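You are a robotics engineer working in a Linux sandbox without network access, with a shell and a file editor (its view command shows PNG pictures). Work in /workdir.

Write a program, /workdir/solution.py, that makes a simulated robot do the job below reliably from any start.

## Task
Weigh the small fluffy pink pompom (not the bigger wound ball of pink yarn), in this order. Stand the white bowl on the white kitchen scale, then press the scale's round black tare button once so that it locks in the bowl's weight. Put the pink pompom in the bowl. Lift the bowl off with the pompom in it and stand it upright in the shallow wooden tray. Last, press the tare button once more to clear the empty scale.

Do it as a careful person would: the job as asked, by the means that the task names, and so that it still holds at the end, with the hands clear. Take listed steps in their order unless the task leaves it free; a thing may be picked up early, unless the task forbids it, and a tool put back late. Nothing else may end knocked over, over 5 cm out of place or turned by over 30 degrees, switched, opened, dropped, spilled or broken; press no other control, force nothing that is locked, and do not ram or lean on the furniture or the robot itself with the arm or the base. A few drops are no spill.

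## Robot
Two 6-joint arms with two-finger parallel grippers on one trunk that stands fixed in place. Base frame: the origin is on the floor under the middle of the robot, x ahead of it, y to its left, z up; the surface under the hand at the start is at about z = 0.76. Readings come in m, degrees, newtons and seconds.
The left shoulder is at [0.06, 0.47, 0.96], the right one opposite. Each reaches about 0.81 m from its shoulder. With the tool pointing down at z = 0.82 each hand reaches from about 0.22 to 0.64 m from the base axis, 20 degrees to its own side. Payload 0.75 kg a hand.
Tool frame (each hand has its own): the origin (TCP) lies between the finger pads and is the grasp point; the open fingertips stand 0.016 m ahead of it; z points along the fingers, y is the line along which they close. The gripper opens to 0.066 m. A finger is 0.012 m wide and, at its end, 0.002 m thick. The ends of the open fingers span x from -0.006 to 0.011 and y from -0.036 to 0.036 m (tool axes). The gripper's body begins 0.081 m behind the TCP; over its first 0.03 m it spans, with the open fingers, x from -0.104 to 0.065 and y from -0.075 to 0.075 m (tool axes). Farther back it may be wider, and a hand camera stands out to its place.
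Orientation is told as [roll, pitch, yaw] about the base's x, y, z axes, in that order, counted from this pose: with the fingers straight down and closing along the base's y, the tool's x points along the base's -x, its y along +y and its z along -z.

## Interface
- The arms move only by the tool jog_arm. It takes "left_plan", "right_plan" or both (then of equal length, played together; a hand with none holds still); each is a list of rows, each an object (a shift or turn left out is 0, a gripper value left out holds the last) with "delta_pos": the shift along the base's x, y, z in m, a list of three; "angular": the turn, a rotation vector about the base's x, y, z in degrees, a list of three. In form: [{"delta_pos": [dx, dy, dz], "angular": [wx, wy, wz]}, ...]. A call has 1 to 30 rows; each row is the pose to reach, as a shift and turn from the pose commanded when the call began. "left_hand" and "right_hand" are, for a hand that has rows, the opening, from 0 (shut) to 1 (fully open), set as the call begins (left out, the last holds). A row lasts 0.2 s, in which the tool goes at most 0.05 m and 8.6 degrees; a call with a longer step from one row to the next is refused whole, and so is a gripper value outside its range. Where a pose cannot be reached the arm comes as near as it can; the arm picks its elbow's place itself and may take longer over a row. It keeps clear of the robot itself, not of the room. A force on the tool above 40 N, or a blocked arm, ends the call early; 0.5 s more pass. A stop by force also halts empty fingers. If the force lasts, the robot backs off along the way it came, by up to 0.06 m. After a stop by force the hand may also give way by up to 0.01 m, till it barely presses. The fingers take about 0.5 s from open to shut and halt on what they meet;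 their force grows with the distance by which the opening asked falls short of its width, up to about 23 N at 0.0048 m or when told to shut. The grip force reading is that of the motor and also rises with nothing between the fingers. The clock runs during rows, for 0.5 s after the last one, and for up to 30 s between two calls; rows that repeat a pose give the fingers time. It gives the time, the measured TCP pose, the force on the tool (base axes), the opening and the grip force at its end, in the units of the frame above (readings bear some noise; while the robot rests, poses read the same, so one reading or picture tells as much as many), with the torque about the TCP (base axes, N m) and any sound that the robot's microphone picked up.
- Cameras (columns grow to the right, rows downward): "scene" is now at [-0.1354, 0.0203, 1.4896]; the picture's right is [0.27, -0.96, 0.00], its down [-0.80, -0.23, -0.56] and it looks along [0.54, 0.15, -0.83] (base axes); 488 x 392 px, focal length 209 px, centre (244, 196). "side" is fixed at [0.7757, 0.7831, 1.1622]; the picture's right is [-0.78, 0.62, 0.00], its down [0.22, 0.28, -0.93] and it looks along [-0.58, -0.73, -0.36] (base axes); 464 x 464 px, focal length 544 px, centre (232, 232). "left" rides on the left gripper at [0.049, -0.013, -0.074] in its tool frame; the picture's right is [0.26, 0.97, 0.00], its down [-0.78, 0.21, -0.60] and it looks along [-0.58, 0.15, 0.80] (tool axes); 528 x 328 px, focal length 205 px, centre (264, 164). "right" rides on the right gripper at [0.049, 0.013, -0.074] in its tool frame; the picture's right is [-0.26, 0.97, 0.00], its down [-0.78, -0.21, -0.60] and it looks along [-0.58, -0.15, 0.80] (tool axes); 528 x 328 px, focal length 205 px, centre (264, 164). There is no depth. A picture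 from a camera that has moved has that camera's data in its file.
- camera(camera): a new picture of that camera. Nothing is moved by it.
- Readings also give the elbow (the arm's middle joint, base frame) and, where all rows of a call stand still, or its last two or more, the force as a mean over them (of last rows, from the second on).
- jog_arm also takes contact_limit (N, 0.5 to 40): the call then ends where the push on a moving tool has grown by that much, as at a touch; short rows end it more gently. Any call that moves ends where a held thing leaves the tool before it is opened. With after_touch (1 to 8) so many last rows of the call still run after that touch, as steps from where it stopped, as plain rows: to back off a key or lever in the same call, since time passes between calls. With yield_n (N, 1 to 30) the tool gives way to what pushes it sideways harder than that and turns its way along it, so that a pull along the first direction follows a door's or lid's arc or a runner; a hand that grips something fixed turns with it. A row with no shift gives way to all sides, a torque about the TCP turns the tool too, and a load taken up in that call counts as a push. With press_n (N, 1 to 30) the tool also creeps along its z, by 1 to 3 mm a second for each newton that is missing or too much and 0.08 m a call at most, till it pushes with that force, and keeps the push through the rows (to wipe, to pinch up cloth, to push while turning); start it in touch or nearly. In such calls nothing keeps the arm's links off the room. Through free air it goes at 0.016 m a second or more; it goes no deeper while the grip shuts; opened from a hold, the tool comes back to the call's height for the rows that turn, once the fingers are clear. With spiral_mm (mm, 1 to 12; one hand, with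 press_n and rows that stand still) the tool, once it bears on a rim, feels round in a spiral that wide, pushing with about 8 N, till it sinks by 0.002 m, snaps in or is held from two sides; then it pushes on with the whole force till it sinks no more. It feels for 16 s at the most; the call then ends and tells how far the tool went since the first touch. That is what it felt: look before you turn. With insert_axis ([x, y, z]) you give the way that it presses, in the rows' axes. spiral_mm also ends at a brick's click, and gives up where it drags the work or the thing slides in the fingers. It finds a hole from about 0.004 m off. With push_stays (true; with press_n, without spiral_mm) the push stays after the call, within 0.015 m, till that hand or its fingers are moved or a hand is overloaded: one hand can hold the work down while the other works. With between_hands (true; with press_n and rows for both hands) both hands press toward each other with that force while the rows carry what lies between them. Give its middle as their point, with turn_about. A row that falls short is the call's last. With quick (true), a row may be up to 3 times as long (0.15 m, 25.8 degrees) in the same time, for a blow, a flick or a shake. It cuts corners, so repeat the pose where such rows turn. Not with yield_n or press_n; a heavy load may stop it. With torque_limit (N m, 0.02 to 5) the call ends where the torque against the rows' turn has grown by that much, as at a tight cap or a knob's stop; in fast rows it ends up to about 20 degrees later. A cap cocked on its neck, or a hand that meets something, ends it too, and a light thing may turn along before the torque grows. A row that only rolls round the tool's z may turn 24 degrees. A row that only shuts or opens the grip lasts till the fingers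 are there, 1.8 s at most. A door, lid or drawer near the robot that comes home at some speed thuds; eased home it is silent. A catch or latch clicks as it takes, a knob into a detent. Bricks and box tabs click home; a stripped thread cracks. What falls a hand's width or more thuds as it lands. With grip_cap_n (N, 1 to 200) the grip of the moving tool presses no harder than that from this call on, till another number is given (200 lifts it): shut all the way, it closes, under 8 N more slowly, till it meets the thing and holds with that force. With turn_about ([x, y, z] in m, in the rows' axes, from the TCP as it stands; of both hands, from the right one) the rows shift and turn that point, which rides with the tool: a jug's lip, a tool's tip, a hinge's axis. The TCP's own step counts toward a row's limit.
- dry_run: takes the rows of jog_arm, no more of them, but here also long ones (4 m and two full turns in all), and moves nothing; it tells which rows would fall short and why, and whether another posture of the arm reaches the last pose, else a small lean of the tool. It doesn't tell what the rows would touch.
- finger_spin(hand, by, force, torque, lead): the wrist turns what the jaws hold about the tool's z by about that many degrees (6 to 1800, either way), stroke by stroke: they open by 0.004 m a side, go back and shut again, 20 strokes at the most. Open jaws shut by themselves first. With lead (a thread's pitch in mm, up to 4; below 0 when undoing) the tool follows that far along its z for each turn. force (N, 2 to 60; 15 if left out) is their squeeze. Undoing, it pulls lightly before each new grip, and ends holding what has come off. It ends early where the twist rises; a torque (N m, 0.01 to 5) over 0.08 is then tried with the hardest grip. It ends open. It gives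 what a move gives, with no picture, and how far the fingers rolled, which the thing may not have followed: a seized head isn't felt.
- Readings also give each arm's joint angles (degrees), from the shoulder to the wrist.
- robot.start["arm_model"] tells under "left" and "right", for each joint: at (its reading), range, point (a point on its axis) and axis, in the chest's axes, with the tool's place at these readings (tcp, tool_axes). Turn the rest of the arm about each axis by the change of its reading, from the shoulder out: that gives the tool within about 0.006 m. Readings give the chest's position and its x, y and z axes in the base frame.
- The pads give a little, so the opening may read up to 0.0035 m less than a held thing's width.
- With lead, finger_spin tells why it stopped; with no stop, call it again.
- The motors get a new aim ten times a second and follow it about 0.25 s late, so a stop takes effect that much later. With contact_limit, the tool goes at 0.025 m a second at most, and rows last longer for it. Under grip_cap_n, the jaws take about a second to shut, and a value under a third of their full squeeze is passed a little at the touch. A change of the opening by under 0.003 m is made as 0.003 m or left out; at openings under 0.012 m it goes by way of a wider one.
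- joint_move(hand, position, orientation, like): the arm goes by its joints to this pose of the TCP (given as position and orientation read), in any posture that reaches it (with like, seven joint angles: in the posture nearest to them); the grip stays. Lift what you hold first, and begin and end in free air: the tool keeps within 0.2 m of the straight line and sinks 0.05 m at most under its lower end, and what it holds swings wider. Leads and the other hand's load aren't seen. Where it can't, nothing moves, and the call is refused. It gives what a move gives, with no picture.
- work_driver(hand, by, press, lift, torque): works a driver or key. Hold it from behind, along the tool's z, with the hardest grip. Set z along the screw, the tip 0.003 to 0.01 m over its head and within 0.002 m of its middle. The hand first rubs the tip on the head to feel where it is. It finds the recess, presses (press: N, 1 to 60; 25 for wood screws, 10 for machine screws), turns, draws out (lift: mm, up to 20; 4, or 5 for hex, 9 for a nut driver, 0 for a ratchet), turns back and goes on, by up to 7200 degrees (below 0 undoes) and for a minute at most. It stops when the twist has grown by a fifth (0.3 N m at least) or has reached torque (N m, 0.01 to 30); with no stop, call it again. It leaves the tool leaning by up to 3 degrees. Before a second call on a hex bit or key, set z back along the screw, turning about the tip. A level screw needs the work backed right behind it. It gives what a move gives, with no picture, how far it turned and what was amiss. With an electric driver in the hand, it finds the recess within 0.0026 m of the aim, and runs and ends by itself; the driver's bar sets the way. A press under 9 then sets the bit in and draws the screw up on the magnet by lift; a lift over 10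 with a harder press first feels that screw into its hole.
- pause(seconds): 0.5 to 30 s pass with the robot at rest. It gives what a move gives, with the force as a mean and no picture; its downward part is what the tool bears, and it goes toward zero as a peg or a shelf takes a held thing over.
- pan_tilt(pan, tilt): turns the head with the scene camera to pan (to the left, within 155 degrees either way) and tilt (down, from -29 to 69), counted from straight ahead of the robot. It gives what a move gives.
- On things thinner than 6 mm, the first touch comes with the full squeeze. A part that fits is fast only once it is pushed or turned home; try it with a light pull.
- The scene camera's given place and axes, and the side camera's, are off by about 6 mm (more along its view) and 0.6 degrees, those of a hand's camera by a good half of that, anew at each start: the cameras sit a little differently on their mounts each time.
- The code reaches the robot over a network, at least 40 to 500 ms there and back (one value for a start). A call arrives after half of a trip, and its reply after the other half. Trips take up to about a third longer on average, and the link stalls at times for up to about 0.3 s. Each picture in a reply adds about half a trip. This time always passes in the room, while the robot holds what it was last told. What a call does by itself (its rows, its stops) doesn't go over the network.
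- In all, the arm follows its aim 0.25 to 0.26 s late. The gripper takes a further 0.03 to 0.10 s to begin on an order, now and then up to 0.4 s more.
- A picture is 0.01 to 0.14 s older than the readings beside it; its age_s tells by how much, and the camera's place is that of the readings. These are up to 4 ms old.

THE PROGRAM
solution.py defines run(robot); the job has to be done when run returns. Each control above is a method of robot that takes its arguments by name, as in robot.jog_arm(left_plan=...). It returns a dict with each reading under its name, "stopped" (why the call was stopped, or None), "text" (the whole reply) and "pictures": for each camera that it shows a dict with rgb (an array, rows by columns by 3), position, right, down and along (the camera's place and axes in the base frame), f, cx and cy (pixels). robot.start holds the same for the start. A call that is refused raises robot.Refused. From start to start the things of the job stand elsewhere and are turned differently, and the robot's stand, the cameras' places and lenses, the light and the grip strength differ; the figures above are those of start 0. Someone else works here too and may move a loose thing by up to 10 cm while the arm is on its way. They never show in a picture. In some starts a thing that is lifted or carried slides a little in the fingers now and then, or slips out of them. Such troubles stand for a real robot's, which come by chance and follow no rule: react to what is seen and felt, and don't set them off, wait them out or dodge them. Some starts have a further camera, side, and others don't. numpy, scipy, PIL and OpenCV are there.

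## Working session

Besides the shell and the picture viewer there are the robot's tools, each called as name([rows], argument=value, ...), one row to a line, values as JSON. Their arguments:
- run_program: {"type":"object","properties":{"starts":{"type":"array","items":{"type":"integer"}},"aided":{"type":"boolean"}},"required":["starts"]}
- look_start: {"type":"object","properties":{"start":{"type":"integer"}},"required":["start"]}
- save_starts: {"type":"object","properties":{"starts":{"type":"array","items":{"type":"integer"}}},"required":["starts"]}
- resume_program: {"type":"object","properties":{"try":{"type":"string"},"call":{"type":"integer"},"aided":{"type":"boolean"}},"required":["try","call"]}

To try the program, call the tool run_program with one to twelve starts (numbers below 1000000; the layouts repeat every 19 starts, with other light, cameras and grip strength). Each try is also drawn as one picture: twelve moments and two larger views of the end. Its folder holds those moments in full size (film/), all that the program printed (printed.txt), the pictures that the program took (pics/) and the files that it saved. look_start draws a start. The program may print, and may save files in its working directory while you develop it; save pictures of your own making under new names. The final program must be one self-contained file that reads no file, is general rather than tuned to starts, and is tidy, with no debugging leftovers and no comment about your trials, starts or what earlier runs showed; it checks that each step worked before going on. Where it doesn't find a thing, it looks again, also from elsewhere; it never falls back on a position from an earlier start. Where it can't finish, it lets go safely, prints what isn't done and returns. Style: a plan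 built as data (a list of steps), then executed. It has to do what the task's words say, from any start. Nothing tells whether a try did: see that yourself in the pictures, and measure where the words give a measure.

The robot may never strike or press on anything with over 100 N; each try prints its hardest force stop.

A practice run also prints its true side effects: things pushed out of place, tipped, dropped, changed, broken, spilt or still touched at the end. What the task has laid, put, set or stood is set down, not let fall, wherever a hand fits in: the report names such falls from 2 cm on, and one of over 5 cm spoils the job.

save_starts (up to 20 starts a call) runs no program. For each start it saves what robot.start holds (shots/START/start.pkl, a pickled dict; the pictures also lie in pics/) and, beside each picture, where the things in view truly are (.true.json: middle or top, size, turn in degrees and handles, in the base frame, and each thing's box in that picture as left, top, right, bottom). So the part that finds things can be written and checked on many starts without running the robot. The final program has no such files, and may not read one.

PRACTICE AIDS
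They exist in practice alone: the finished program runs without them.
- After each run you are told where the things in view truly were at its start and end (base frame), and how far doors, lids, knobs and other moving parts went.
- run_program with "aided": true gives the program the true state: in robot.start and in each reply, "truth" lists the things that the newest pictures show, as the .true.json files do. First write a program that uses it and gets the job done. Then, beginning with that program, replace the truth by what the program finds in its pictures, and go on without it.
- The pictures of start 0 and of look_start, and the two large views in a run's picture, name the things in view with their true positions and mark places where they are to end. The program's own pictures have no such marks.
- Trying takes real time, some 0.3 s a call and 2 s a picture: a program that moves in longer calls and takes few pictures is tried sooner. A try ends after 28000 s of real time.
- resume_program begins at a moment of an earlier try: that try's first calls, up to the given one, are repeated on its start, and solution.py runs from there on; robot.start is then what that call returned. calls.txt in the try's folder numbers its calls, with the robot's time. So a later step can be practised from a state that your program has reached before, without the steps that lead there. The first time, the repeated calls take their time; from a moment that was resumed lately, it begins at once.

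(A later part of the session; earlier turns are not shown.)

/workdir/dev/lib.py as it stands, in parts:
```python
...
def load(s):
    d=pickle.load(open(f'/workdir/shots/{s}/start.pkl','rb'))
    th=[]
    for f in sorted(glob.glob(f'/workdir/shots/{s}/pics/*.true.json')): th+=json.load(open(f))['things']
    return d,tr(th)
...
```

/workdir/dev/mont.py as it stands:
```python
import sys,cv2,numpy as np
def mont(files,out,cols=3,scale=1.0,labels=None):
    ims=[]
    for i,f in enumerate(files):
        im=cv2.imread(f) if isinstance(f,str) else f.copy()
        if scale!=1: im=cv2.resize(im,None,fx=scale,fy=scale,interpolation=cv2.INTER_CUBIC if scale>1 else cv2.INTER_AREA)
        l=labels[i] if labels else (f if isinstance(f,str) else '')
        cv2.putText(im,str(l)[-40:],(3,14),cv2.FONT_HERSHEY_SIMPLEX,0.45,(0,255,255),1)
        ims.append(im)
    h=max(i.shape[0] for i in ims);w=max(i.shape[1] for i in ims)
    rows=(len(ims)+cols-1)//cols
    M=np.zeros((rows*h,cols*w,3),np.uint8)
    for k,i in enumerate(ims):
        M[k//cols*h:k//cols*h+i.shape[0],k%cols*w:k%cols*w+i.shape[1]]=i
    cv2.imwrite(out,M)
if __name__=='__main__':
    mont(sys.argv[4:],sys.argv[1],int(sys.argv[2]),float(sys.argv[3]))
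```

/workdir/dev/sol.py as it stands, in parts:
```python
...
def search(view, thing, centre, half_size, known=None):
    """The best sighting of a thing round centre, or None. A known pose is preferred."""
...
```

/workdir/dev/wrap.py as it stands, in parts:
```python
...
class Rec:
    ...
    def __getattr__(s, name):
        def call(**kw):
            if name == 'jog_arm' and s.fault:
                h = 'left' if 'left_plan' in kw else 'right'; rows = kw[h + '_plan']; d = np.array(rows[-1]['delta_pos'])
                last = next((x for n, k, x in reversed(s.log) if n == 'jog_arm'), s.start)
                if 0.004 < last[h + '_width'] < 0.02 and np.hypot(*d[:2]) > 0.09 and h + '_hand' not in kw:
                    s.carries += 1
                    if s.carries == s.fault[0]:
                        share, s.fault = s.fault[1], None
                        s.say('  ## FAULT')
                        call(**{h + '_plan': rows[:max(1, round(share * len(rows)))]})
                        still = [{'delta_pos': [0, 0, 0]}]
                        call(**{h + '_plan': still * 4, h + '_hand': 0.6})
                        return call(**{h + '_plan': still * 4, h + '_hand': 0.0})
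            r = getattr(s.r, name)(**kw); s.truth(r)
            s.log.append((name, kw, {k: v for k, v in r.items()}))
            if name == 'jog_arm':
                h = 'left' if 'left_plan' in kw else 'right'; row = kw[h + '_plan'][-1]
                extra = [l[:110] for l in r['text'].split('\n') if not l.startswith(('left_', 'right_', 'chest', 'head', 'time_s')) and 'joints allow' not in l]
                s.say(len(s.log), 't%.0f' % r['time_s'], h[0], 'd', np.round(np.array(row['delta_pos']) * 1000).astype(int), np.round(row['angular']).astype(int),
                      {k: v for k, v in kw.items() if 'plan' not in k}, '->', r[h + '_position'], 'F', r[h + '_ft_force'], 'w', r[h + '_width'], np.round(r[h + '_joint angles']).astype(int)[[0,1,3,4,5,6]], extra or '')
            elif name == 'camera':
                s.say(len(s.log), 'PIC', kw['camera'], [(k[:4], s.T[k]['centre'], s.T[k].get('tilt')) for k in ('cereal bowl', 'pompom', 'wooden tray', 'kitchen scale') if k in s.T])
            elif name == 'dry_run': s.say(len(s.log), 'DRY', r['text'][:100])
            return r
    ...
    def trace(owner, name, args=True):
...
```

```bash
cd /workdir && sed -i "s/still = \[{'delta_pos': \[0, 0, 0\]}\]/still = [{'delta_pos': [0, 0, 0], 'angular': [0, 0, 0]}]/" dev/wrap.py; sed -n 3,100p runs/010_start10/trace.txt | grep -v "search tray\|search pompom\|DRY" | sed "s/('pomp[^)]*), ('wood[^)]*), //; s/{'right_hand': 0.69[0-9]*}//" | cut -c1-150
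```

```text
1 t2 r d [ -30 -291   -5] [0 0 0] {'right_hand': 1.0} -> [0.3023, -0.4177, 1.0535] F [11.3, 3.1, 3.7] w 0.0661 [ 12 -21 112   0  89  12] 
2 t4 l d [-22 271  36] [-1  0  0] {'left_hand': 1.0} -> [0.3021, 0.4183, 1.0531] F [10.7, -2.6, 3.5] w 0.0661 [ 12 -21 113   0  88  12] 
4 PIC scene [('cere', [0.39, -0.26, 0.794], 0), ('kitc', [0.43, 0.0, 0.769], 0)]
    search bowl = S([ 0.3869 -0.2626  0.7719] yaw-0 tilt0 slant[0. 0.] s0.86 v1.00)
    search scale = S([ 0.4274 -0.0041  0.7684] yaw-0 tilt0 slant[0. 0.] s0.96 v1.00)
    choose right = P([ 0.4317 -0.07    0.829 ] [ 19.   0. -20.])
    choose right = P([ 0.3852 -0.3365  0.811 ] [19. -0. -9.])
7 t8 r d [  77   46 -138] [19 -2 -9]  -> [0.374, -0.3742, 0.9204] F [-0.1, 0.3, 5.8] w 0.0459 [  6  -3 123  22  56   3] 
8 t9 r d [ 5  2 -5] [0 1 0]  -> [0.3759, -0.3731, 0.9109] F [-11.1, -2.8, -0.1] w 0.0459 [  6  -1 123  23  55   3] 
9 t10 r d [3 1 4] [0 0 0]  -> [0.3818, -0.3704, 0.9148] F [-11.4, -1.9, -1.3] w 0.0459 [  6   0 122  23  55   4] 
10 PIC right [('cere', [0.39, -0.26, 0.794], 0), ('kitc', [0.43, 0.0, 0.769], 0)]
    search bowl = S([ 0.3887 -0.2625  0.7551] yaw-0 tilt0 slant[-3. -1.] s1.00 v0.50)
11 t11 r d [-12   8  -4] [-3 -1  1] {} -> [0.3717, -0.3632, 0.906] F [13.4, 2.0, -2.4] w 0.0459 [ 10  -1 124  20  53   7] 
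12 t12 r d [-2  1  6] [ 0 -1  0] {} -> [0.37, -0.3617, 0.9115] F [12.1, 1.1, -1.3] w 0.0459 [ 10  -2 124  19  53   9] 
13 t13 r d [  4  13 -53] [3 1 0] {} -> [0.375, -0.3505, 0.8683] F [2.3, -0.3, 6.6] w 0.0459 [ 11   4 128  26  43   2] 
14 t14 r d [ -1   1 -10] [0 2 0] {} -> [0.3715, -0.3491, 0.8548] F [-10.1, -0.7, 0.7] w 0.0459 [ 11   6 128  27  43   0] 
15 t15 r d [3 0 3] [0 0 0] {} -> [0.3746, -0.3476, 0.8572] F [-4.9, -1.7, 2.0] w 0.0459 [ 11   6 127  27  44   0] 
16 PIC right [('cere', [0.31, -0.294, 0.794], 0), ('kitc', [0.43, 0.0, 0.769], 0)]
    search bowl = None
  !! SETBACK the bowl isn't where it was
17 t17 r d [ -4 -24  69] [0 0 0] {} -> [0.3706, -0.3706, 0.9156] F [-0.3, 0.8, -8.6] w 0.0459 [  6  -1 123  22  57   4] 
18 t18 r d [-71 -49 134] [-19   0   9] {'right_hand': 1.0} -> [0.3062, -0.421, 1.0527] F [2.1, -0.2, -7.8] w 0.0661 [ 11 -21 112   1  88  11] 
20 PIC scene [('cere', [0.31, -0.294, 0.794], 0), ('kitc', [0.43, 0.0, 0.769], 0)]
    search bowl = S([ 0.3058 -0.2962  0.772 ] yaw-0 tilt0 slant[0. 0.] s0.93 v1.00)
    search scale = S([ 0.4276 -0.0043  0.7681] yaw-0 tilt0 slant[0. 0.] s0.96 v1.00)
    choose right = P([ 0.4317 -0.0701  0.829 ] [ 19.   0. -20.])
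    choose right = P([ 0.3179 -0.3716  0.811 ] [19. -0.  3.])
23 t22 r d [  14   14 -138] [18  1  3]  -> [0.3179, -0.408, 0.929] F [1.5, 0.2, 6.3] w 0.0459 [  0 -12 132  21  61 -14] 
24 t23 r d [  2   1 -14] [0 2 0]  -> [0.318, -0.4074, 0.9129] F [-1.8, -0.2, 5.2] w 0.0459 [ -1  -9 132  22  60 -15] 
25 PIC right [('cere', [0.31, -0.294, 0.794], 0), ('kitc', [0.43, 0.0, 0.769], 0)]
    search bowl = S([ 0.3072 -0.298   0.7555] yaw-0 tilt0 slant[-4. -1.] s1.00 v0.50)
26 t24 r d [-7 11  0] [-4 -1  0] {} -> [0.3117, -0.3976, 0.9069] F [12.1, -1.0, -0.8] w 0.0459 [  4 -10 134  19  58  -9] 
27 t25 r d [0 1 6] [-1 -1  0] {} -> [0.3109, -0.3961, 0.9114] F [10.2, -0.2, -1.8] w 0.0459 [  5 -11 134  18  58  -8] 
28 t26 r d [  1  10 -53] [4 1 0] {} -> [0.3138, -0.3847, 0.8662] F [1.4, 1.3, 6.4] w 0.0459 [  5  -4 138  26  47 -17] 
29 t26 r d [-2 -1 -8] [0 2 0] {} -> [0.3118, -0.3857, 0.8577] F [1.1, 0.3, 6.2] w 0.0459 [  4  -2 138  27  47 -18] 
30 PIC right [('cere', [0.31, -0.294, 0.794], 0), ('kitc', [0.43, 0.0, 0.769], 0)]
    search bowl = S([ 0.306  -0.2965  0.7537] yaw-0 tilt0 slant[-2. -1.] s1.00 v0.42)
31 t29 r d [ -2  20 -53] [-3 -1  0] {} -> [0.3115, -0.3666, 0.8051] F [2.5, -0.5, 7.4] w 0.0459 [ 10   7 141  31  33 -20] 
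32 PIC right [('cere', [0.31, -0.294, 0.794], 0), ('kitc', [0.43, 0.0, 0.769], 0)]
    search bowl = S([ 0.3059 -0.2931  0.7547] yaw-0 tilt0 slant[-1. -2.] s0.94 v0.25)
33 t32 r d [0 0 0] [0 0 0] {'right_hand': 0.0, 'grip_cap_n': 200} -> [0.3109, -0.3653, 0.8047] F [-0.3, -0.7, 10.0] w 0.0098 [ 10   7 141  32  33 -20]
34 t33 r d [ 0  0 38] [0 0 0] {} -> [0.3021, -0.3685, 0.8307] F [-0.2, -0.2, -14.2] w 0.0092 [ 11   2 140  26  40 -12] 
35 t34 r d [ 9  3 12] [ 1 -2  0] {} -> [0.3114, -0.365, 0.8426] F [0.5, 0.0, -14.5] w 0.0092 [ 11   0 139  26  41 -12] 
36 PIC right [('cere', [0.311, -0.295, 0.83], 2), ('kitc', [0.43, 0.0, 0.769], 0)]
    hold_on_bowl right = P([ 0.0031 -0.0733  0.0489] [16. -1.  3.])
37 t36 r d [-2 -4 -2] [-4 -2  0] {} -> [0.3138, -0.3686, 0.8445] F [11.8, 1.3, -8.7] w 0.0092 [ 12  -1 139  21  39  -7] 
38 t36 r d [-5 -1 -4] [-1  0  0] {} -> [0.3098, -0.3695, 0.8414] F [11.6, 1.6, -8.5] w 0.0092 [ 13  -1 140  20  38  -6] 
39 t41 r d [112 302  -1] [  0   0 -23] {} -> [0.4229, -0.0709, 0.841] F [-12.8, -13.7, 2.4] w 0.0087 [47 36 80  2 51 66] 
40 PIC right [('cere', [0.451, -0.023, 0.82], 15), ('kitc', [0.436, 0.04, 0.769], 0)]
    hold_on_bowl right = P([-0.0025 -0.0742  0.0481] [25.  8.  4.])
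41 PIC scene [('cere', [0.451, -0.022, 0.82], 15), ('kitc', [0.436, 0.04, 0.769], 0)]
    search bowl = S([ 0.4414 -0.0034  0.7989] yaw0 tilt0 slant[0. 0.] s0.56 v0.83)
    search scale = S([0.4375 0.0381 0.761 ] yaw4 tilt0 slant[0. 0.] s0.82 v0.70)
    seat_from scale = [ 0.0193  0.0429 -0.    ]
42 t44 r d [19 43 -1] [12  7  0] {} -> [0.4391, -0.0294, 0.8324] F [-16.2, -14.5, -0.8] w 0.0087 [44 44 70 19 52 56] 
43 t44 r d [3 2 7] [1 0 0] {} -> [0.4408, -0.0269, 0.8353] F [-13.8, -12.1, -1.9] w 0.0087 [44 44 69 20 52 55] 
44 t45 r d [1 0 4] [0 0 0] {} -> [0.4421, -0.0263, 0.8371] F [-13.6, -11.3, -3.6] w 0.0087 [44 44 69 20 52 55] 
45 PIC right [('cere', [0.47, 0.027, 0.83], 6), ('kitc', [0.436, 0.04, 0.769], 0)]
    hold_on_bowl right = P([-0.0013 -0.0749  0.0465] [26.  8.  4.])
46 PIC scene [('cere', [0.47, 0.027, 0.83], 6), ('kitc', [0.436, 0.04, 0.769], 0)]
    search bowl = S([0.4847 0.0255 0.7927] yaw0 tilt0 slant[0. 0.] s0.73 v0.86)
    search scale = S([0.4363 0.0374 0.7636] yaw4 tilt0 slant[0. 0.] s0.91 v0.82)
    seat_from scale = [-0.0193  0.0137 -0.    ]
47 t47 r d [-19  14   1] [ 1 -1  0] {} -> [0.4251, -0.015, 0.8267] F [14.9, 14.5, -7.1] w 0.0087 [46 44 71 20 49 56] 
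48 t48 r d [-2  2 12] [ 1 -1  0] {} -> [0.4219, -0.0133, 0.8323] F [17.3, 17.4, -7.5] w 0.0087 [46 43 72 20 49 56] 
49 t48 r d [1 1 6] [0 0 0] {} -> [0.4217, -0.0126, 0.8376] F [15.6, 17.0, -8.9] w 0.0087 [46 42 72 20 49 57] 
50 PIC right [('cere', [0.451, 0.041, 0.831], 5), ('kitc', [0.436, 0.04, 0.769], 0)]
    hold_on_bowl right = P([-0.001  -0.0745  0.0456] [26.  8.  4.])
51 PIC scene [('cere', [0.451, 0.041, 0.831], 5), ('kitc', [0.436, 0.04, 0.769], 0)]
    search bowl = S([0.465  0.0398 0.7945] yaw0 tilt0 slant[0. 0.] s0.77 v0.79)
    search scale = S([0.4362 0.0377 0.7637] yaw4 tilt0 slant[0. 0.] s0.97 v0.76)
    seat_from scale = [ 0.0006 -0.0001 -0.    ]
52 t50 r d [  1   0 -13] [0 0 0] {} -> [0.424, -0.0105, 0.8378] F [9.9, 11.1, -3.0] w 0.0087 [46 42 72 21 47 56] 
53 t51 r d [ -2  -2 -12] [-1  1  0] {} -> [0.4233, -0.0115, 0.8331] F [-2.8, -3.4, -3.1] w 0.0087 [46 42 74 21 46 55] 
54 t52 r d [-1 -1 -8] [-1  1  0] {} -> [0.4221, -0.0119, 0.8318] F [-3.1, -3.0, 0.8] w 0.0087 [47 42 74 21 46 56] 
55 t57 r d [0 0 0] [0 0 0] {'press_n': 4, 'insert_axis': [0, 0, -1]} -> [0.4236, -0.0093, 0.8187] F [-2.1, -2.7, 6.5] w 0.0087 [47 44 74 22 44 54] 
    lower right = 0.0036
56 t58 r d [0 0 0] [0 0 0] {'right_hand': 0.6969696969696969, 'grip_cap_n': 200} -> [0.4234, -0.0095, 0.8182] F [0.7, 1.3, 4.0] w 0.0456 [47 44 74 22 
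57 t60 r d [ -5 -47 101] [0 0 0] {} -> [0.4194, -0.0515, 0.8985] F [12.4, 12.4, -2.9] w 0.0456 [44 32 79 20 54 55] 
58 t63 r d [-119 -368  152] [-24  -3  21] {'right_hand': 1.0} -> [0.3057, -0.4192, 1.0693] F [10.7, 1.6, 4.2] w 0.0658 [ 10 -20 109   2  91   9] 
60 PIC scene [('cere', [0.451, 0.044, 0.812], 0), ('kitc', [0.436, 0.04, 0.769], 0)]
    search bowl = S([0.4635 0.0408 0.7741] yaw-0 tilt0 slant[0. 0.] s0.90 v1.00)
    search scale = S([0.4357 0.0366 0.7639] yaw3 tilt0 slant[0. 0.] s0.87 v0.79)
    seated bowl scale = True
    attempt  = None
62 PIC scene [('cere', [0.451, 0.044, 0.812], 0), ('kitc', [0.436, 0.04, 0.769], 0)]
    search bowl = S([0.4507 0.0403 0.7879] yaw-1 tilt0 slant[0. 0.] s0.92 v1.00)
    search scale = S([0.4357 0.0365 0.7642] yaw3 tilt0 slant[0. 0.] s0.86 v0.80)
```

```bash
cd /workdir && cat > dev/an2.py <<'E'
import sys,re,glob,numpy as np
for d in sorted(sum((glob.glob('/workdir/runs/%s*'%a) for a in sys.argv[1:]),[])):
    try: T=open(d+'/trace.txt').read().split('\n')
    except: continue
    out=[]
    for i,l in enumerate(T):
        if 'hold_on_bowl' in l:
            m=re.search(r"\('cere', \[(.*?)\], (\d+)\)",T[i-1]); p=np.array(m[1].split(','),float); t=float(m[2])
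            h=np.array(re.findall(r'-?[\d.]+(?:e-?\d+)?',l.split('=')[1]),float)
            low=p[2]-0.034*np.cos(np.radians(t))-0.032*np.sin(np.radians(t))
            out.append('%s y%5.2f h%3.0f t%2d (%3.0f,%2.0f)'%(l.split()[1][0],p[1],(low-.76)*1000,t,h[3],h[4]))
    print(d.split('/')[-1].ljust(12),' | '.join(out))
E
python3 dev/an2.py 008 009 010; python3 - <<'E'
import pickle
s,log=pickle.load(open('/workdir/runs/010_start10/rec.pkl','rb'))
for i in (35,36,37,38,39):
    n,kw,r=log[i]
    print(i+1,n,r.get('right_orientation'),r.get('right_torque'),r.get('right_finger_force'),[t for t in r.get('truth',[]) if t['name']=='cereal bowl'])
E
```

```text
008_start0   r y-0.18 h 28 t 5 ( 22, 9) | r y 0.05 h 21 t 9 ( 24, 2) | l y 0.05 h 43 t 3 (-22,-2) | l y 0.37 h 44 t 1 (-22,-2)
008_start11  r y-0.23 h 30 t 5 ( 23, 1) | r y-0.00 h 35 t 2 ( 25, 1) | l y 0.00 h 45 t 3 (-22, 0) | l y 0.32 h 46 t 1 (-23, 0)
008_start2   r y-0.28 h 38 t 3 ( 18, 3) | r y 0.01 h 34 t 0 ( 19, 1) | l y 0.00 h 48 t 0 (-18,-0) | l y 0.34 h 47 t 2 (-19, 1)
009_start10  r y-0.26 h 38 t 1 ( 18, 1) | r y-0.01 h 23 t 4 ( 18, 1) | l y-0.01 h 46 t 1 (-19, 1) | l y 0.34 h 46 t 3 (-20,-2)
009_start12  r y-0.18 h 37 t 1 ( 19, 1) | r y 0.00 h 37 t 1 ( 20,-1) | l y-0.01 h 47 t 1 (-19, 0) | l y 0.42 h 44 t 1 (-19,-0)
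009_start13  r y-0.19 h 33 t 2 ( 16, 3) | r y 0.04 h 19 t 8 ( 22, 0) | l y 0.04 h 47 t 1 (-19, 0) | l y 0.44 h 44 t 2 (-19,-0)
009_start15  r y-0.18 h 29 t 5 ( 23, 1) | r y 0.00 h 34 t 1 ( 25, 0) | l y 0.00 h 51 t 1 (-20, 0) | l y 0.39 h 42 t 4 (-20, 1) | l y 0.38 h 43 t 4 (-20, 1)
009_start17  r y-0.21 h 29 t 5 ( 14, 1) | r y 0.00 h 21 t 9 ( 18, 2) | r y-0.01 h 32 t 4 ( 18, 2) | l y-0.00 h 47 t 1 (-19, 1) | l y 0.35 h 47 t 1 (-18, 1)
009_start18  r y-0.18 h 32 t 3 ( 13,-3) | r y 0.04 h 26 t11 ( 23, 1) | l y 0.05 h 49 t 1 (-18, 1) | l y 0.45 h 46 t 1 (-18,-0)
009_start20  r y-0.18 h 34 t 3 ( 21,-0) | r y 0.05 h 39 t 2 ( 23,-1) | l y 0.05 h 44 t 3 (-22,-1) | l y 0.42 h 48 t 1 (-22,-0)
009_start21  r y-0.28 h 36 t 3 ( 19, 3) | r y-0.00 h 31 t 1 ( 19, 3) | l y-0.00 h 47 t 2 (-21,-1) | l y 0.34 h 44 t 3 (-22, 0)
009_start24  r y-0.24 h 33 t 2 ( 21, 1) | r y 0.00 h 31 t 2 ( 22, 0) | l y-0.00 h 48 t 3 (-23, 0) | l y 0.38 h 42 t 2 (-22, 1) | l y 0.37 h 42 t 2 (-22, 1)
009_start3   r y-0.24 h 35 t 2 ( 19, 3) | r y-0.00 h 31 t 1 ( 20, 2) | l y 0.00 h 42 t 3 (-22,-2) | l y 0.31 h 47 t 0 (-23,-2)
009_start6   r y-0.24 h 36 t 4 ( 21, 3) | r y 0.00 h 31 t 2 ( 21,-1) | l y 0.01 h 47 t 3 (-21,-1) | l y 0.33 h 39 t 6 (-21,-1)
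009_start7   r y-0.22 h 37 t 2 ( 17, 5) | r y 0.00 h 26 t 5 ( 20,-1) | l y 0.01 h 43 t 3 (-21,-1) | l y 0.33 h 49 t 1 (-22, 0)
010_start10  r y-0.29 h 35 t 2 ( 16,-1) | r y-0.02 h 19 t15 ( 25, 8) | r y 0.03 h 33 t 6 ( 26, 8) | r y 0.04 h 34 t 5 ( 26, 8)
010_start11  r y-0.23 h 25 t 2 ( 21, 0) | r y 0.00 h 28 t 4 ( 21,-0) | l y 0.01 h 20 t23 (-18, 2)
010_start2   r y-0.28 h 37 t 4 ( 18, 3)
010_start3   r y-0.24 h 35 t 1 ( 20, 2) | r y 0.00 h 39 t 1 ( 20, 0)
010_start7   r y-0.22 h 37 t 3 ( 17, 2) | r y 0.01 h 35 t 2 ( 18, 3) | l y-0.00 h 52 t 2 (-21, 1)
010_start8   r y-0.31 h 36 t 5 ( 19, 2)
36 camera None None None [{'name': 'cereal bowl', 'centre': [0.311, -0.295, 0.83], 'size': [0.15, 0.148, 0.068], 'yaw': -73.0, 'tilt': 2, 'foot_top_z': [0.793, 0.866]}]
37 jog_arm [13.5, -2.7, 3.4] [-0.13, 0.24, 0.0] 32.7 [{'name': 'cereal bowl', 'centre': [0.313, -0.3, 0.826], 'size': [0.15, 0.148, 0.068], 'yaw': -73.0, 'tilt': 6, 'foot_top_z': [0.784, 0.868]}]
38 jog_arm [12.7, -2.4, 3.2] [-0.16, 0.12, -0.01] 33.1 [{'name': 'cereal bowl', 'centre': [0.309, -0.302, 0.822], 'size': [0.15, 0.148, 0.068], 'yaw': -73.0, 'tilt': 6, 'foot_top_z': [0.779, 0.864]}]
39 jog_arm [12.8, -3.7, -20.1] [0.39, -0.18, 0.01] 32.8 [{'name': 'cereal bowl', 'centre': [0.451, -0.023, 0.82], 'size': [0.15, 0.148, 0.068], 'yaw': -102.0, 'tilt': 15, 'foot_top_z': [0.763, 0.877]}]
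40 camera None None None [{'name': 'cereal bowl', 'centre': [0.451, -0.023, 0.82], 'size': [0.15, 0.148, 0.068], 'yaw': -102.0, 'tilt': 15, 'foot_top_z': [0.763, 0.877]}]
```

```bash
cd /workdir/dev && cat > e_hold2.py <<'E'
from lib import *
from sol import *
import pickle,re,sys
from PIL import Image
tiles=[]
for run in sys.argv[1:]:
    s,log=pickle.load(open(f'/workdir/runs/{run}/rec.pkl','rb'))
    T=open(f'/workdir/runs/{run}/trace.txt').read().split('\n')
    idx=[int(T[i-1].split()[0])-1 for i,l in enumerate(T) if 'hold_on_bowl right' in l][:2]
    ims=[np.array(log[i][2]['pictures']['right']['rgb']) for i in idx]
    g=[cv2.cvtColor(i,cv2.COLOR_RGB2GRAY) for i in ims]
    tiles.append(np.hstack([ims[0],ims[1],np.dstack([g[0],g[1],g[1]])]))
Image.fromarray(np.vstack(tiles)).resize((1188,246*len(tiles))).save('/tmp/h.png')
E
python3 e_hold2.py 009_start18 008_start0 009_start7 010_start10
```

```text
(no output)
```

View /tmp/h.png

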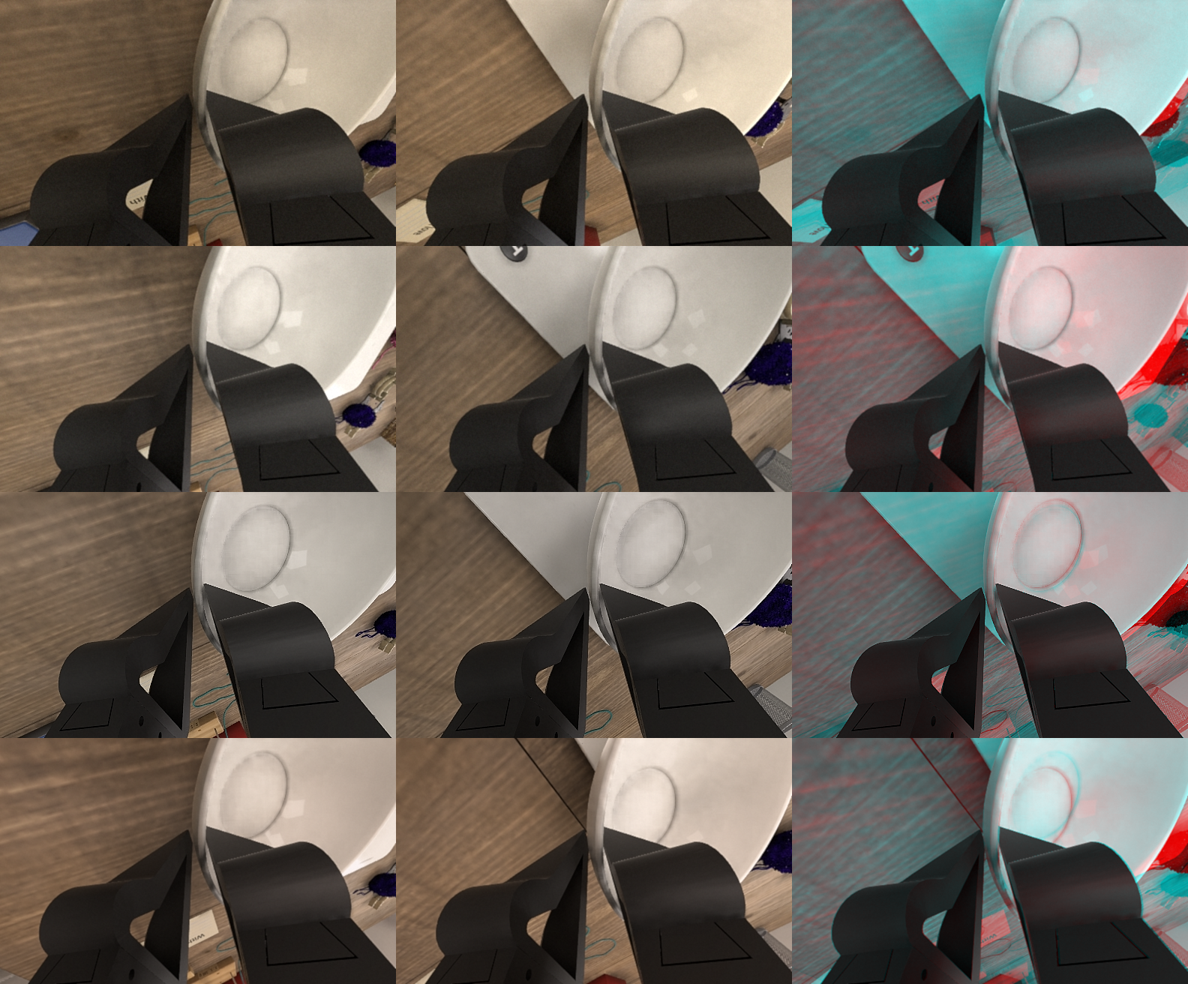

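```bash
cd /workdir && grep -A40 "choose left = P(\[ *0.4[0-9]* *0.0[0-9]* *0.829" runs/010_start11/trace.txt | grep -v "DRY" | sed "s/('pomp[^)]*), ('wood[^)]*), //; s/{'left_hand': 0.69[0-9]*}//" | cut -c1-160; python3 - <<'E'
import pickle,numpy as np
from PIL import Image
s,log=pickle.load(open('/workdir/runs/010_start11/rec.pkl','rb'))
ims=[]
for i,(n,kw,r) in enumerate(log):
    if i>85:
        print(i+1,n,r.get('left_orientation'),r.get('left_width'),r.get('left_finger_force'),[(t['centre'],t['tilt'],t['foot_top_z']) for t in r.get('truth',[]) if t['name']=='cereal bowl'])
        if n=='camera' and kw['camera']=='left': ims.append(np.array(r['pictures']['left']['rgb']))
Image.fromarray(np.hstack(ims[-2:])).save('/tmp/h.png')
E
```

```text
    choose left = P([0.4255 0.0874 0.829 ] [-19.  -0.  20.])
83 t111 l d [ 108 -295 -148] [-19  -1  20]  -> [0.4054, 0.1317, 0.9338] F [-11.6, 11.2, 0.4] w 0.046 [41 17 93 10 54 56] 
84 t112 l d [  8 -11  -1] [-1  0  0]  -> [0.4151, 0.1199, 0.9311] F [-12.4, 11.1, -1.9] w 0.046 [41 20 90 11 54 56] 
85 PIC left [('cere', [0.464, 0.006, 0.812], 0), ('kitc', [0.43, 0.0, 0.769], 0)]
    search bowl = S([0.4734 0.0122 0.7792] yaw-0 tilt0 slant[-2.  4.] s1.00 v0.42)
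86 t113 l d [27 -6  2] [-2  4  0] {} -> [0.4415, 0.1115, 0.9329] F [-14.5, 11.7, -3.0] w 0.046 [38 25 81 16 59 53] 
87 t114 l d [  0 -17 -51] [ 2 -4  0] {} -> [0.4456, 0.0925, 0.8873] F [3.5, -1.8, 5.7] w 0.046 [41 30 82 12 51 55] 
88 t115 l d [-4  2 -5] [1 0 0] {} -> [0.4421, 0.0943, 0.8815] F [3.5, -1.7, 4.8] w 0.046 [41 30 83 11 50 56] 
89 PIC left [('cere', [0.464, 0.006, 0.812], 0), ('kitc', [0.43, 0.0, 0.769], 0)]
    search bowl = S([0.4695 0.0132 0.7793] yaw-0 tilt0 slant[-2.  3.] s0.99 v0.38)
90 t118 l d [  3 -16 -51] [-2  3  0] {} -> [0.4404, 0.0804, 0.8255] F [-12.7, 11.7, 3.4] w 0.046 [42 37 82 16 46 53] 
91 t119 l d [ 4 -2  5] [-1  0  0] {} -> [0.445, 0.0766, 0.8307] F [-15.6, 12.3, 0.9] w 0.046 [41 38 81 16 46 53] 
92 PIC left [('cere', [0.464, 0.006, 0.812], 0), ('kitc', [0.43, 0.0, 0.769], 0)]
    search bowl = S([0.4709 0.0139 0.7793] yaw-0 tilt0 slant[-3.  2.] s1.00 v0.26)
93 t122 l d [0 0 0] [0 0 0] {'left_hand': 0.0, 'grip_cap_n': 200} -> [0.4453, 0.0761, 0.8308] F [-4.2, 4.6, 4.1] w 0.0088 [41 38 81 16 46 53] 
94 t123 l d [ 0  0 32] [0 0 0] {} -> [0.441, 0.0795, 0.8365] F [-0.5, -0.3, -10.8] w 0.0088 [41 37 80 16 50 54] 
95 t124 l d [ 4 -3 26] [-2 -2  0] {} -> [0.4442, 0.0774, 0.8552] F [-0.9, 0.6, -14.4] w 0.0087 [41 36 79 15 51 55] 
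96 t125 l d [ 1 -1  8] [-1 -1  0] {} -> [0.4463, 0.0755, 0.8645] F [1.6, -2.5, -10.9] w 0.0143 [41 35 79 16 51 55] 
97 PIC left [('cere', [0.463, 0.015, 0.824], 23), ('kitc', [0.43, 0.0, 0.769], 0)]
    hold_on_bowl left = P([-0.0228  0.0611  0.052 ] [-18.   2.  21.])
98 t127 l d [ 0 -2 -6] [1 3 0] {} -> [0.4481, 0.0719, 0.8801] F [-14.5, 11.8, -5.1] w 0.0088 [41 34 77 16 54 55] 
99 t128 l d [ -1   2 -17] [1 2 0] {} -> [0.4471, 0.074, 0.8699] F [-16.3, 13.3, -2.2] w 0.0088 [41 36 76 16 54 55] 
100 t129 l d [ 0  0 -7] [0 1 0] {} -> [0.4473, 0.0755, 0.862] F [-18.0, 13.8, -2.7] w 0.0088 [41 36 76 16 54 55] 
  ## FAULT
101 t132 l d [-64 213   1] [ 0  0 18] {} -> [0.3837, 0.2839, 0.8579] F [15.7, -6.5, -9.0] w 0.0088 [ 23   8 124  22  37  47] 
87 jog_arm [-19.7, 0.4, 20.9] 0.046 0.1 [([0.464, 0.006, 0.812], 0, [0.778, 0.846])]
88 jog_arm [-18.9, 0.0, 20.9] 0.046 0.0 [([0.464, 0.006, 0.812], 0, [0.778, 0.846])]
89 camera None None None [([0.464, 0.006, 0.812], 0, [0.778, 0.846])]
90 jog_arm [-19.1, 3.1, 20.9] 0.046 0.0 [([0.464, 0.006, 0.812], 0, [0.778, 0.846])]
91 jog_arm [-20.0, 3.0, 20.8] 0.046 0.1 [([0.464, 0.006, 0.812], 0, [0.778, 0.846])]
92 camera None None None [([0.464, 0.006, 0.812], 0, [0.778, 0.846])]
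93 jog_arm [-20.0, 3.1, 20.9] 0.0088 33.2 [([0.465, 0.003, 0.812], 1, [0.777, 0.848])]
94 jog_arm [-17.8, 4.3, 21.0] 0.0088 33.2 [([0.461, 0.008, 0.814], 4, [0.773, 0.856])]
95 jog_arm [-19.0, 3.5, 21.1] 0.0087 33.1 [([0.464, 0.007, 0.831], 5, [0.788, 0.875])]
96 jog_arm [-20.0, 3.2, 20.9] 0.0143 6.5 [([0.463, 0.015, 0.822], 21, [0.753, 0.891])]
97 camera None None None [([0.463, 0.015, 0.824], 23, [0.752, 0.896])]
98 jog_arm [-20.5, 3.9, 20.6] 0.0088 33.5 [([0.468, 0.001, 0.856], 5, [0.814, 0.899])]
99 jog_arm [-19.2, 4.7, 21.0] 0.0088 33.2 [([0.467, 0.004, 0.844], 6, [0.799, 0.89])]
100 jog_arm [-18.5, 5.2, 21.1] 0.0088 32.6 [([0.466, 0.005, 0.836], 7, [0.789, 0.882])]
101 jog_arm [-17.6, 5.5, 39.4] 0.0088 33.0 [([0.421, 0.224, 0.832], 8, [0.784, 0.879])]
102 jog_arm [-18.1, 5.3, 39.7] 0.0399 0.3 [([0.414, 0.216, 0.822], 19, [0.762, 0.882])]
```

View /tmp/h.png

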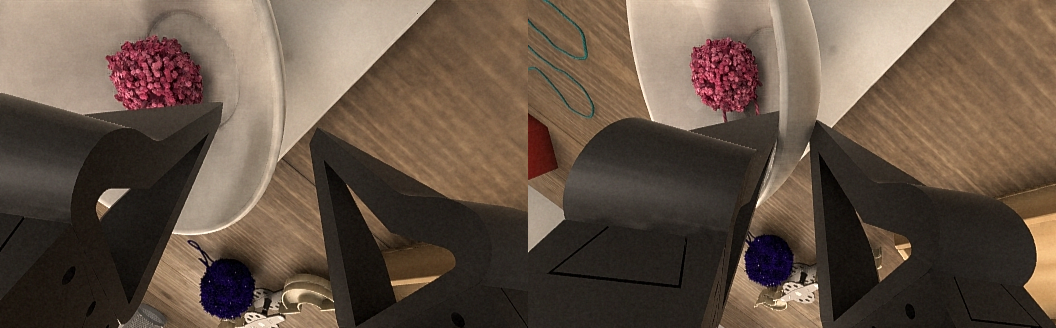

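```bash
cd /workdir && cat > dev/an3.py <<'E'
import sys,glob,pickle,numpy as np
for d in sorted(sum((glob.glob('/workdir/runs/%s*'%a) for a in sys.argv[1:]),[])):
    try: s,log=pickle.load(open(d+'/rec.pkl','rb'))
    except: continue
    held={}; out=[]
    for i,(n,kw,r) in enumerate(log):
        if n!='jog_arm': continue
        h='left' if 'left_plan' in kw else 'right'
        if 'grip_cap_n' in kw and kw.get(h+'_hand')==0: held[h]=('B' if kw['grip_cap_n']>50 else 'P'); out.append('\n   '+held[h]+' t%.0f'%r['time_s'])
        elif kw.get(h+'_hand',0)>0: held.pop(h,None)
        if h in held: out.append('%.1f/%.0f'%(r[h+'_width']*1000,r[h+'_finger_force']))
    # compress
    o=[]
    for x in out:
        if o and '/' in x and '/' in o[-1] and abs(float(x.split('/')[0])-float(o[-1].split('/')[0]))<0.35 and abs(float(x.split('/')[1])-float(o[-1].split('/')[1]))<3: continue
        o.append(x)
    print(d.split('/')[-1].ljust(12),' '.join(o).replace('\n   ','| '))
E
python3 dev/an3.py 006 008 009 010
```

```text
006_start8   | B t37 10.0/33 | P t108 10.4/4 | P t161 10.2/4 | P t218 11.0/4 | P t270 10.0/4 | B t306 9.6/33 9.2/33
008_start0   | B t24 9.2/23 8.8/23 | P t97 11.6/3 | B t136 9.5/23
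008_start11  | B t20 9.0/33 | P t88 9.9/4 | B t126 8.8/33
008_start2   | B t20 9.3/33 | P t88 11.6/4 | B t127 9.3/33
009_start10  | B t20 9.2/34 | P t85 10.4/4 | B t117 9.2/33
009_start12  | B t19 10.0/29 | P t82 10.5/5 | B t118 10.5/29
009_start13  | B t20 9.0/33 8.6/33 | P t91 11.6/4 | B t127 9.6/33
009_start15  | B t41 9.9/22 | P t120 11.9/3 | B t165 9.0/22
009_start17  | B t22 10.8/29 9.6/29 | P t94 11.2/4 | B t134 9.2/29
009_start18  | B t17 9.4/32 | P t75 10.1/5 | B t107 9.2/33
009_start20  | B t20 9.6/33 9.2/33 | P t82 9.6/5 | B t118 10.0/33
009_start21  | B t20 10.1/20 9.5/20 | P t92 11.9/4 11.5/4 | B t130 9.1/20
009_start24  | B t29 9.5/21 9.0/21 | P t91 12.0/3 10.0/5 | B t125 9.0/22
009_start3   | B t22 10.1/33 | P t96 9.9/4 | B t138 10.6/33
009_start6   | B t18 9.0/33 | P t87 10.7/4 | B t121 9.6/33 9.0/33
009_start7   | B t18 9.8/33 | P t78 10.6/4 | B t109 10.1/33
010_start10  | B t32 9.8/33 9.2/33 8.7/33 | P t102 12.0/3
010_start11  | B t20 9.7/33 10.5/31 9.4/33 | P t86 10.1/4 | B t122 8.8/33 14.3/6 8.8/34
010_start2   | B t20 9.3/33
010_start3   | B t22 9.9/33 | P t94 11.8/3
010_start7   | B t17 9.8/33 | P t77 10.6/4 | B t110 9.8/33
010_start8   | B t18 10.0/33
```

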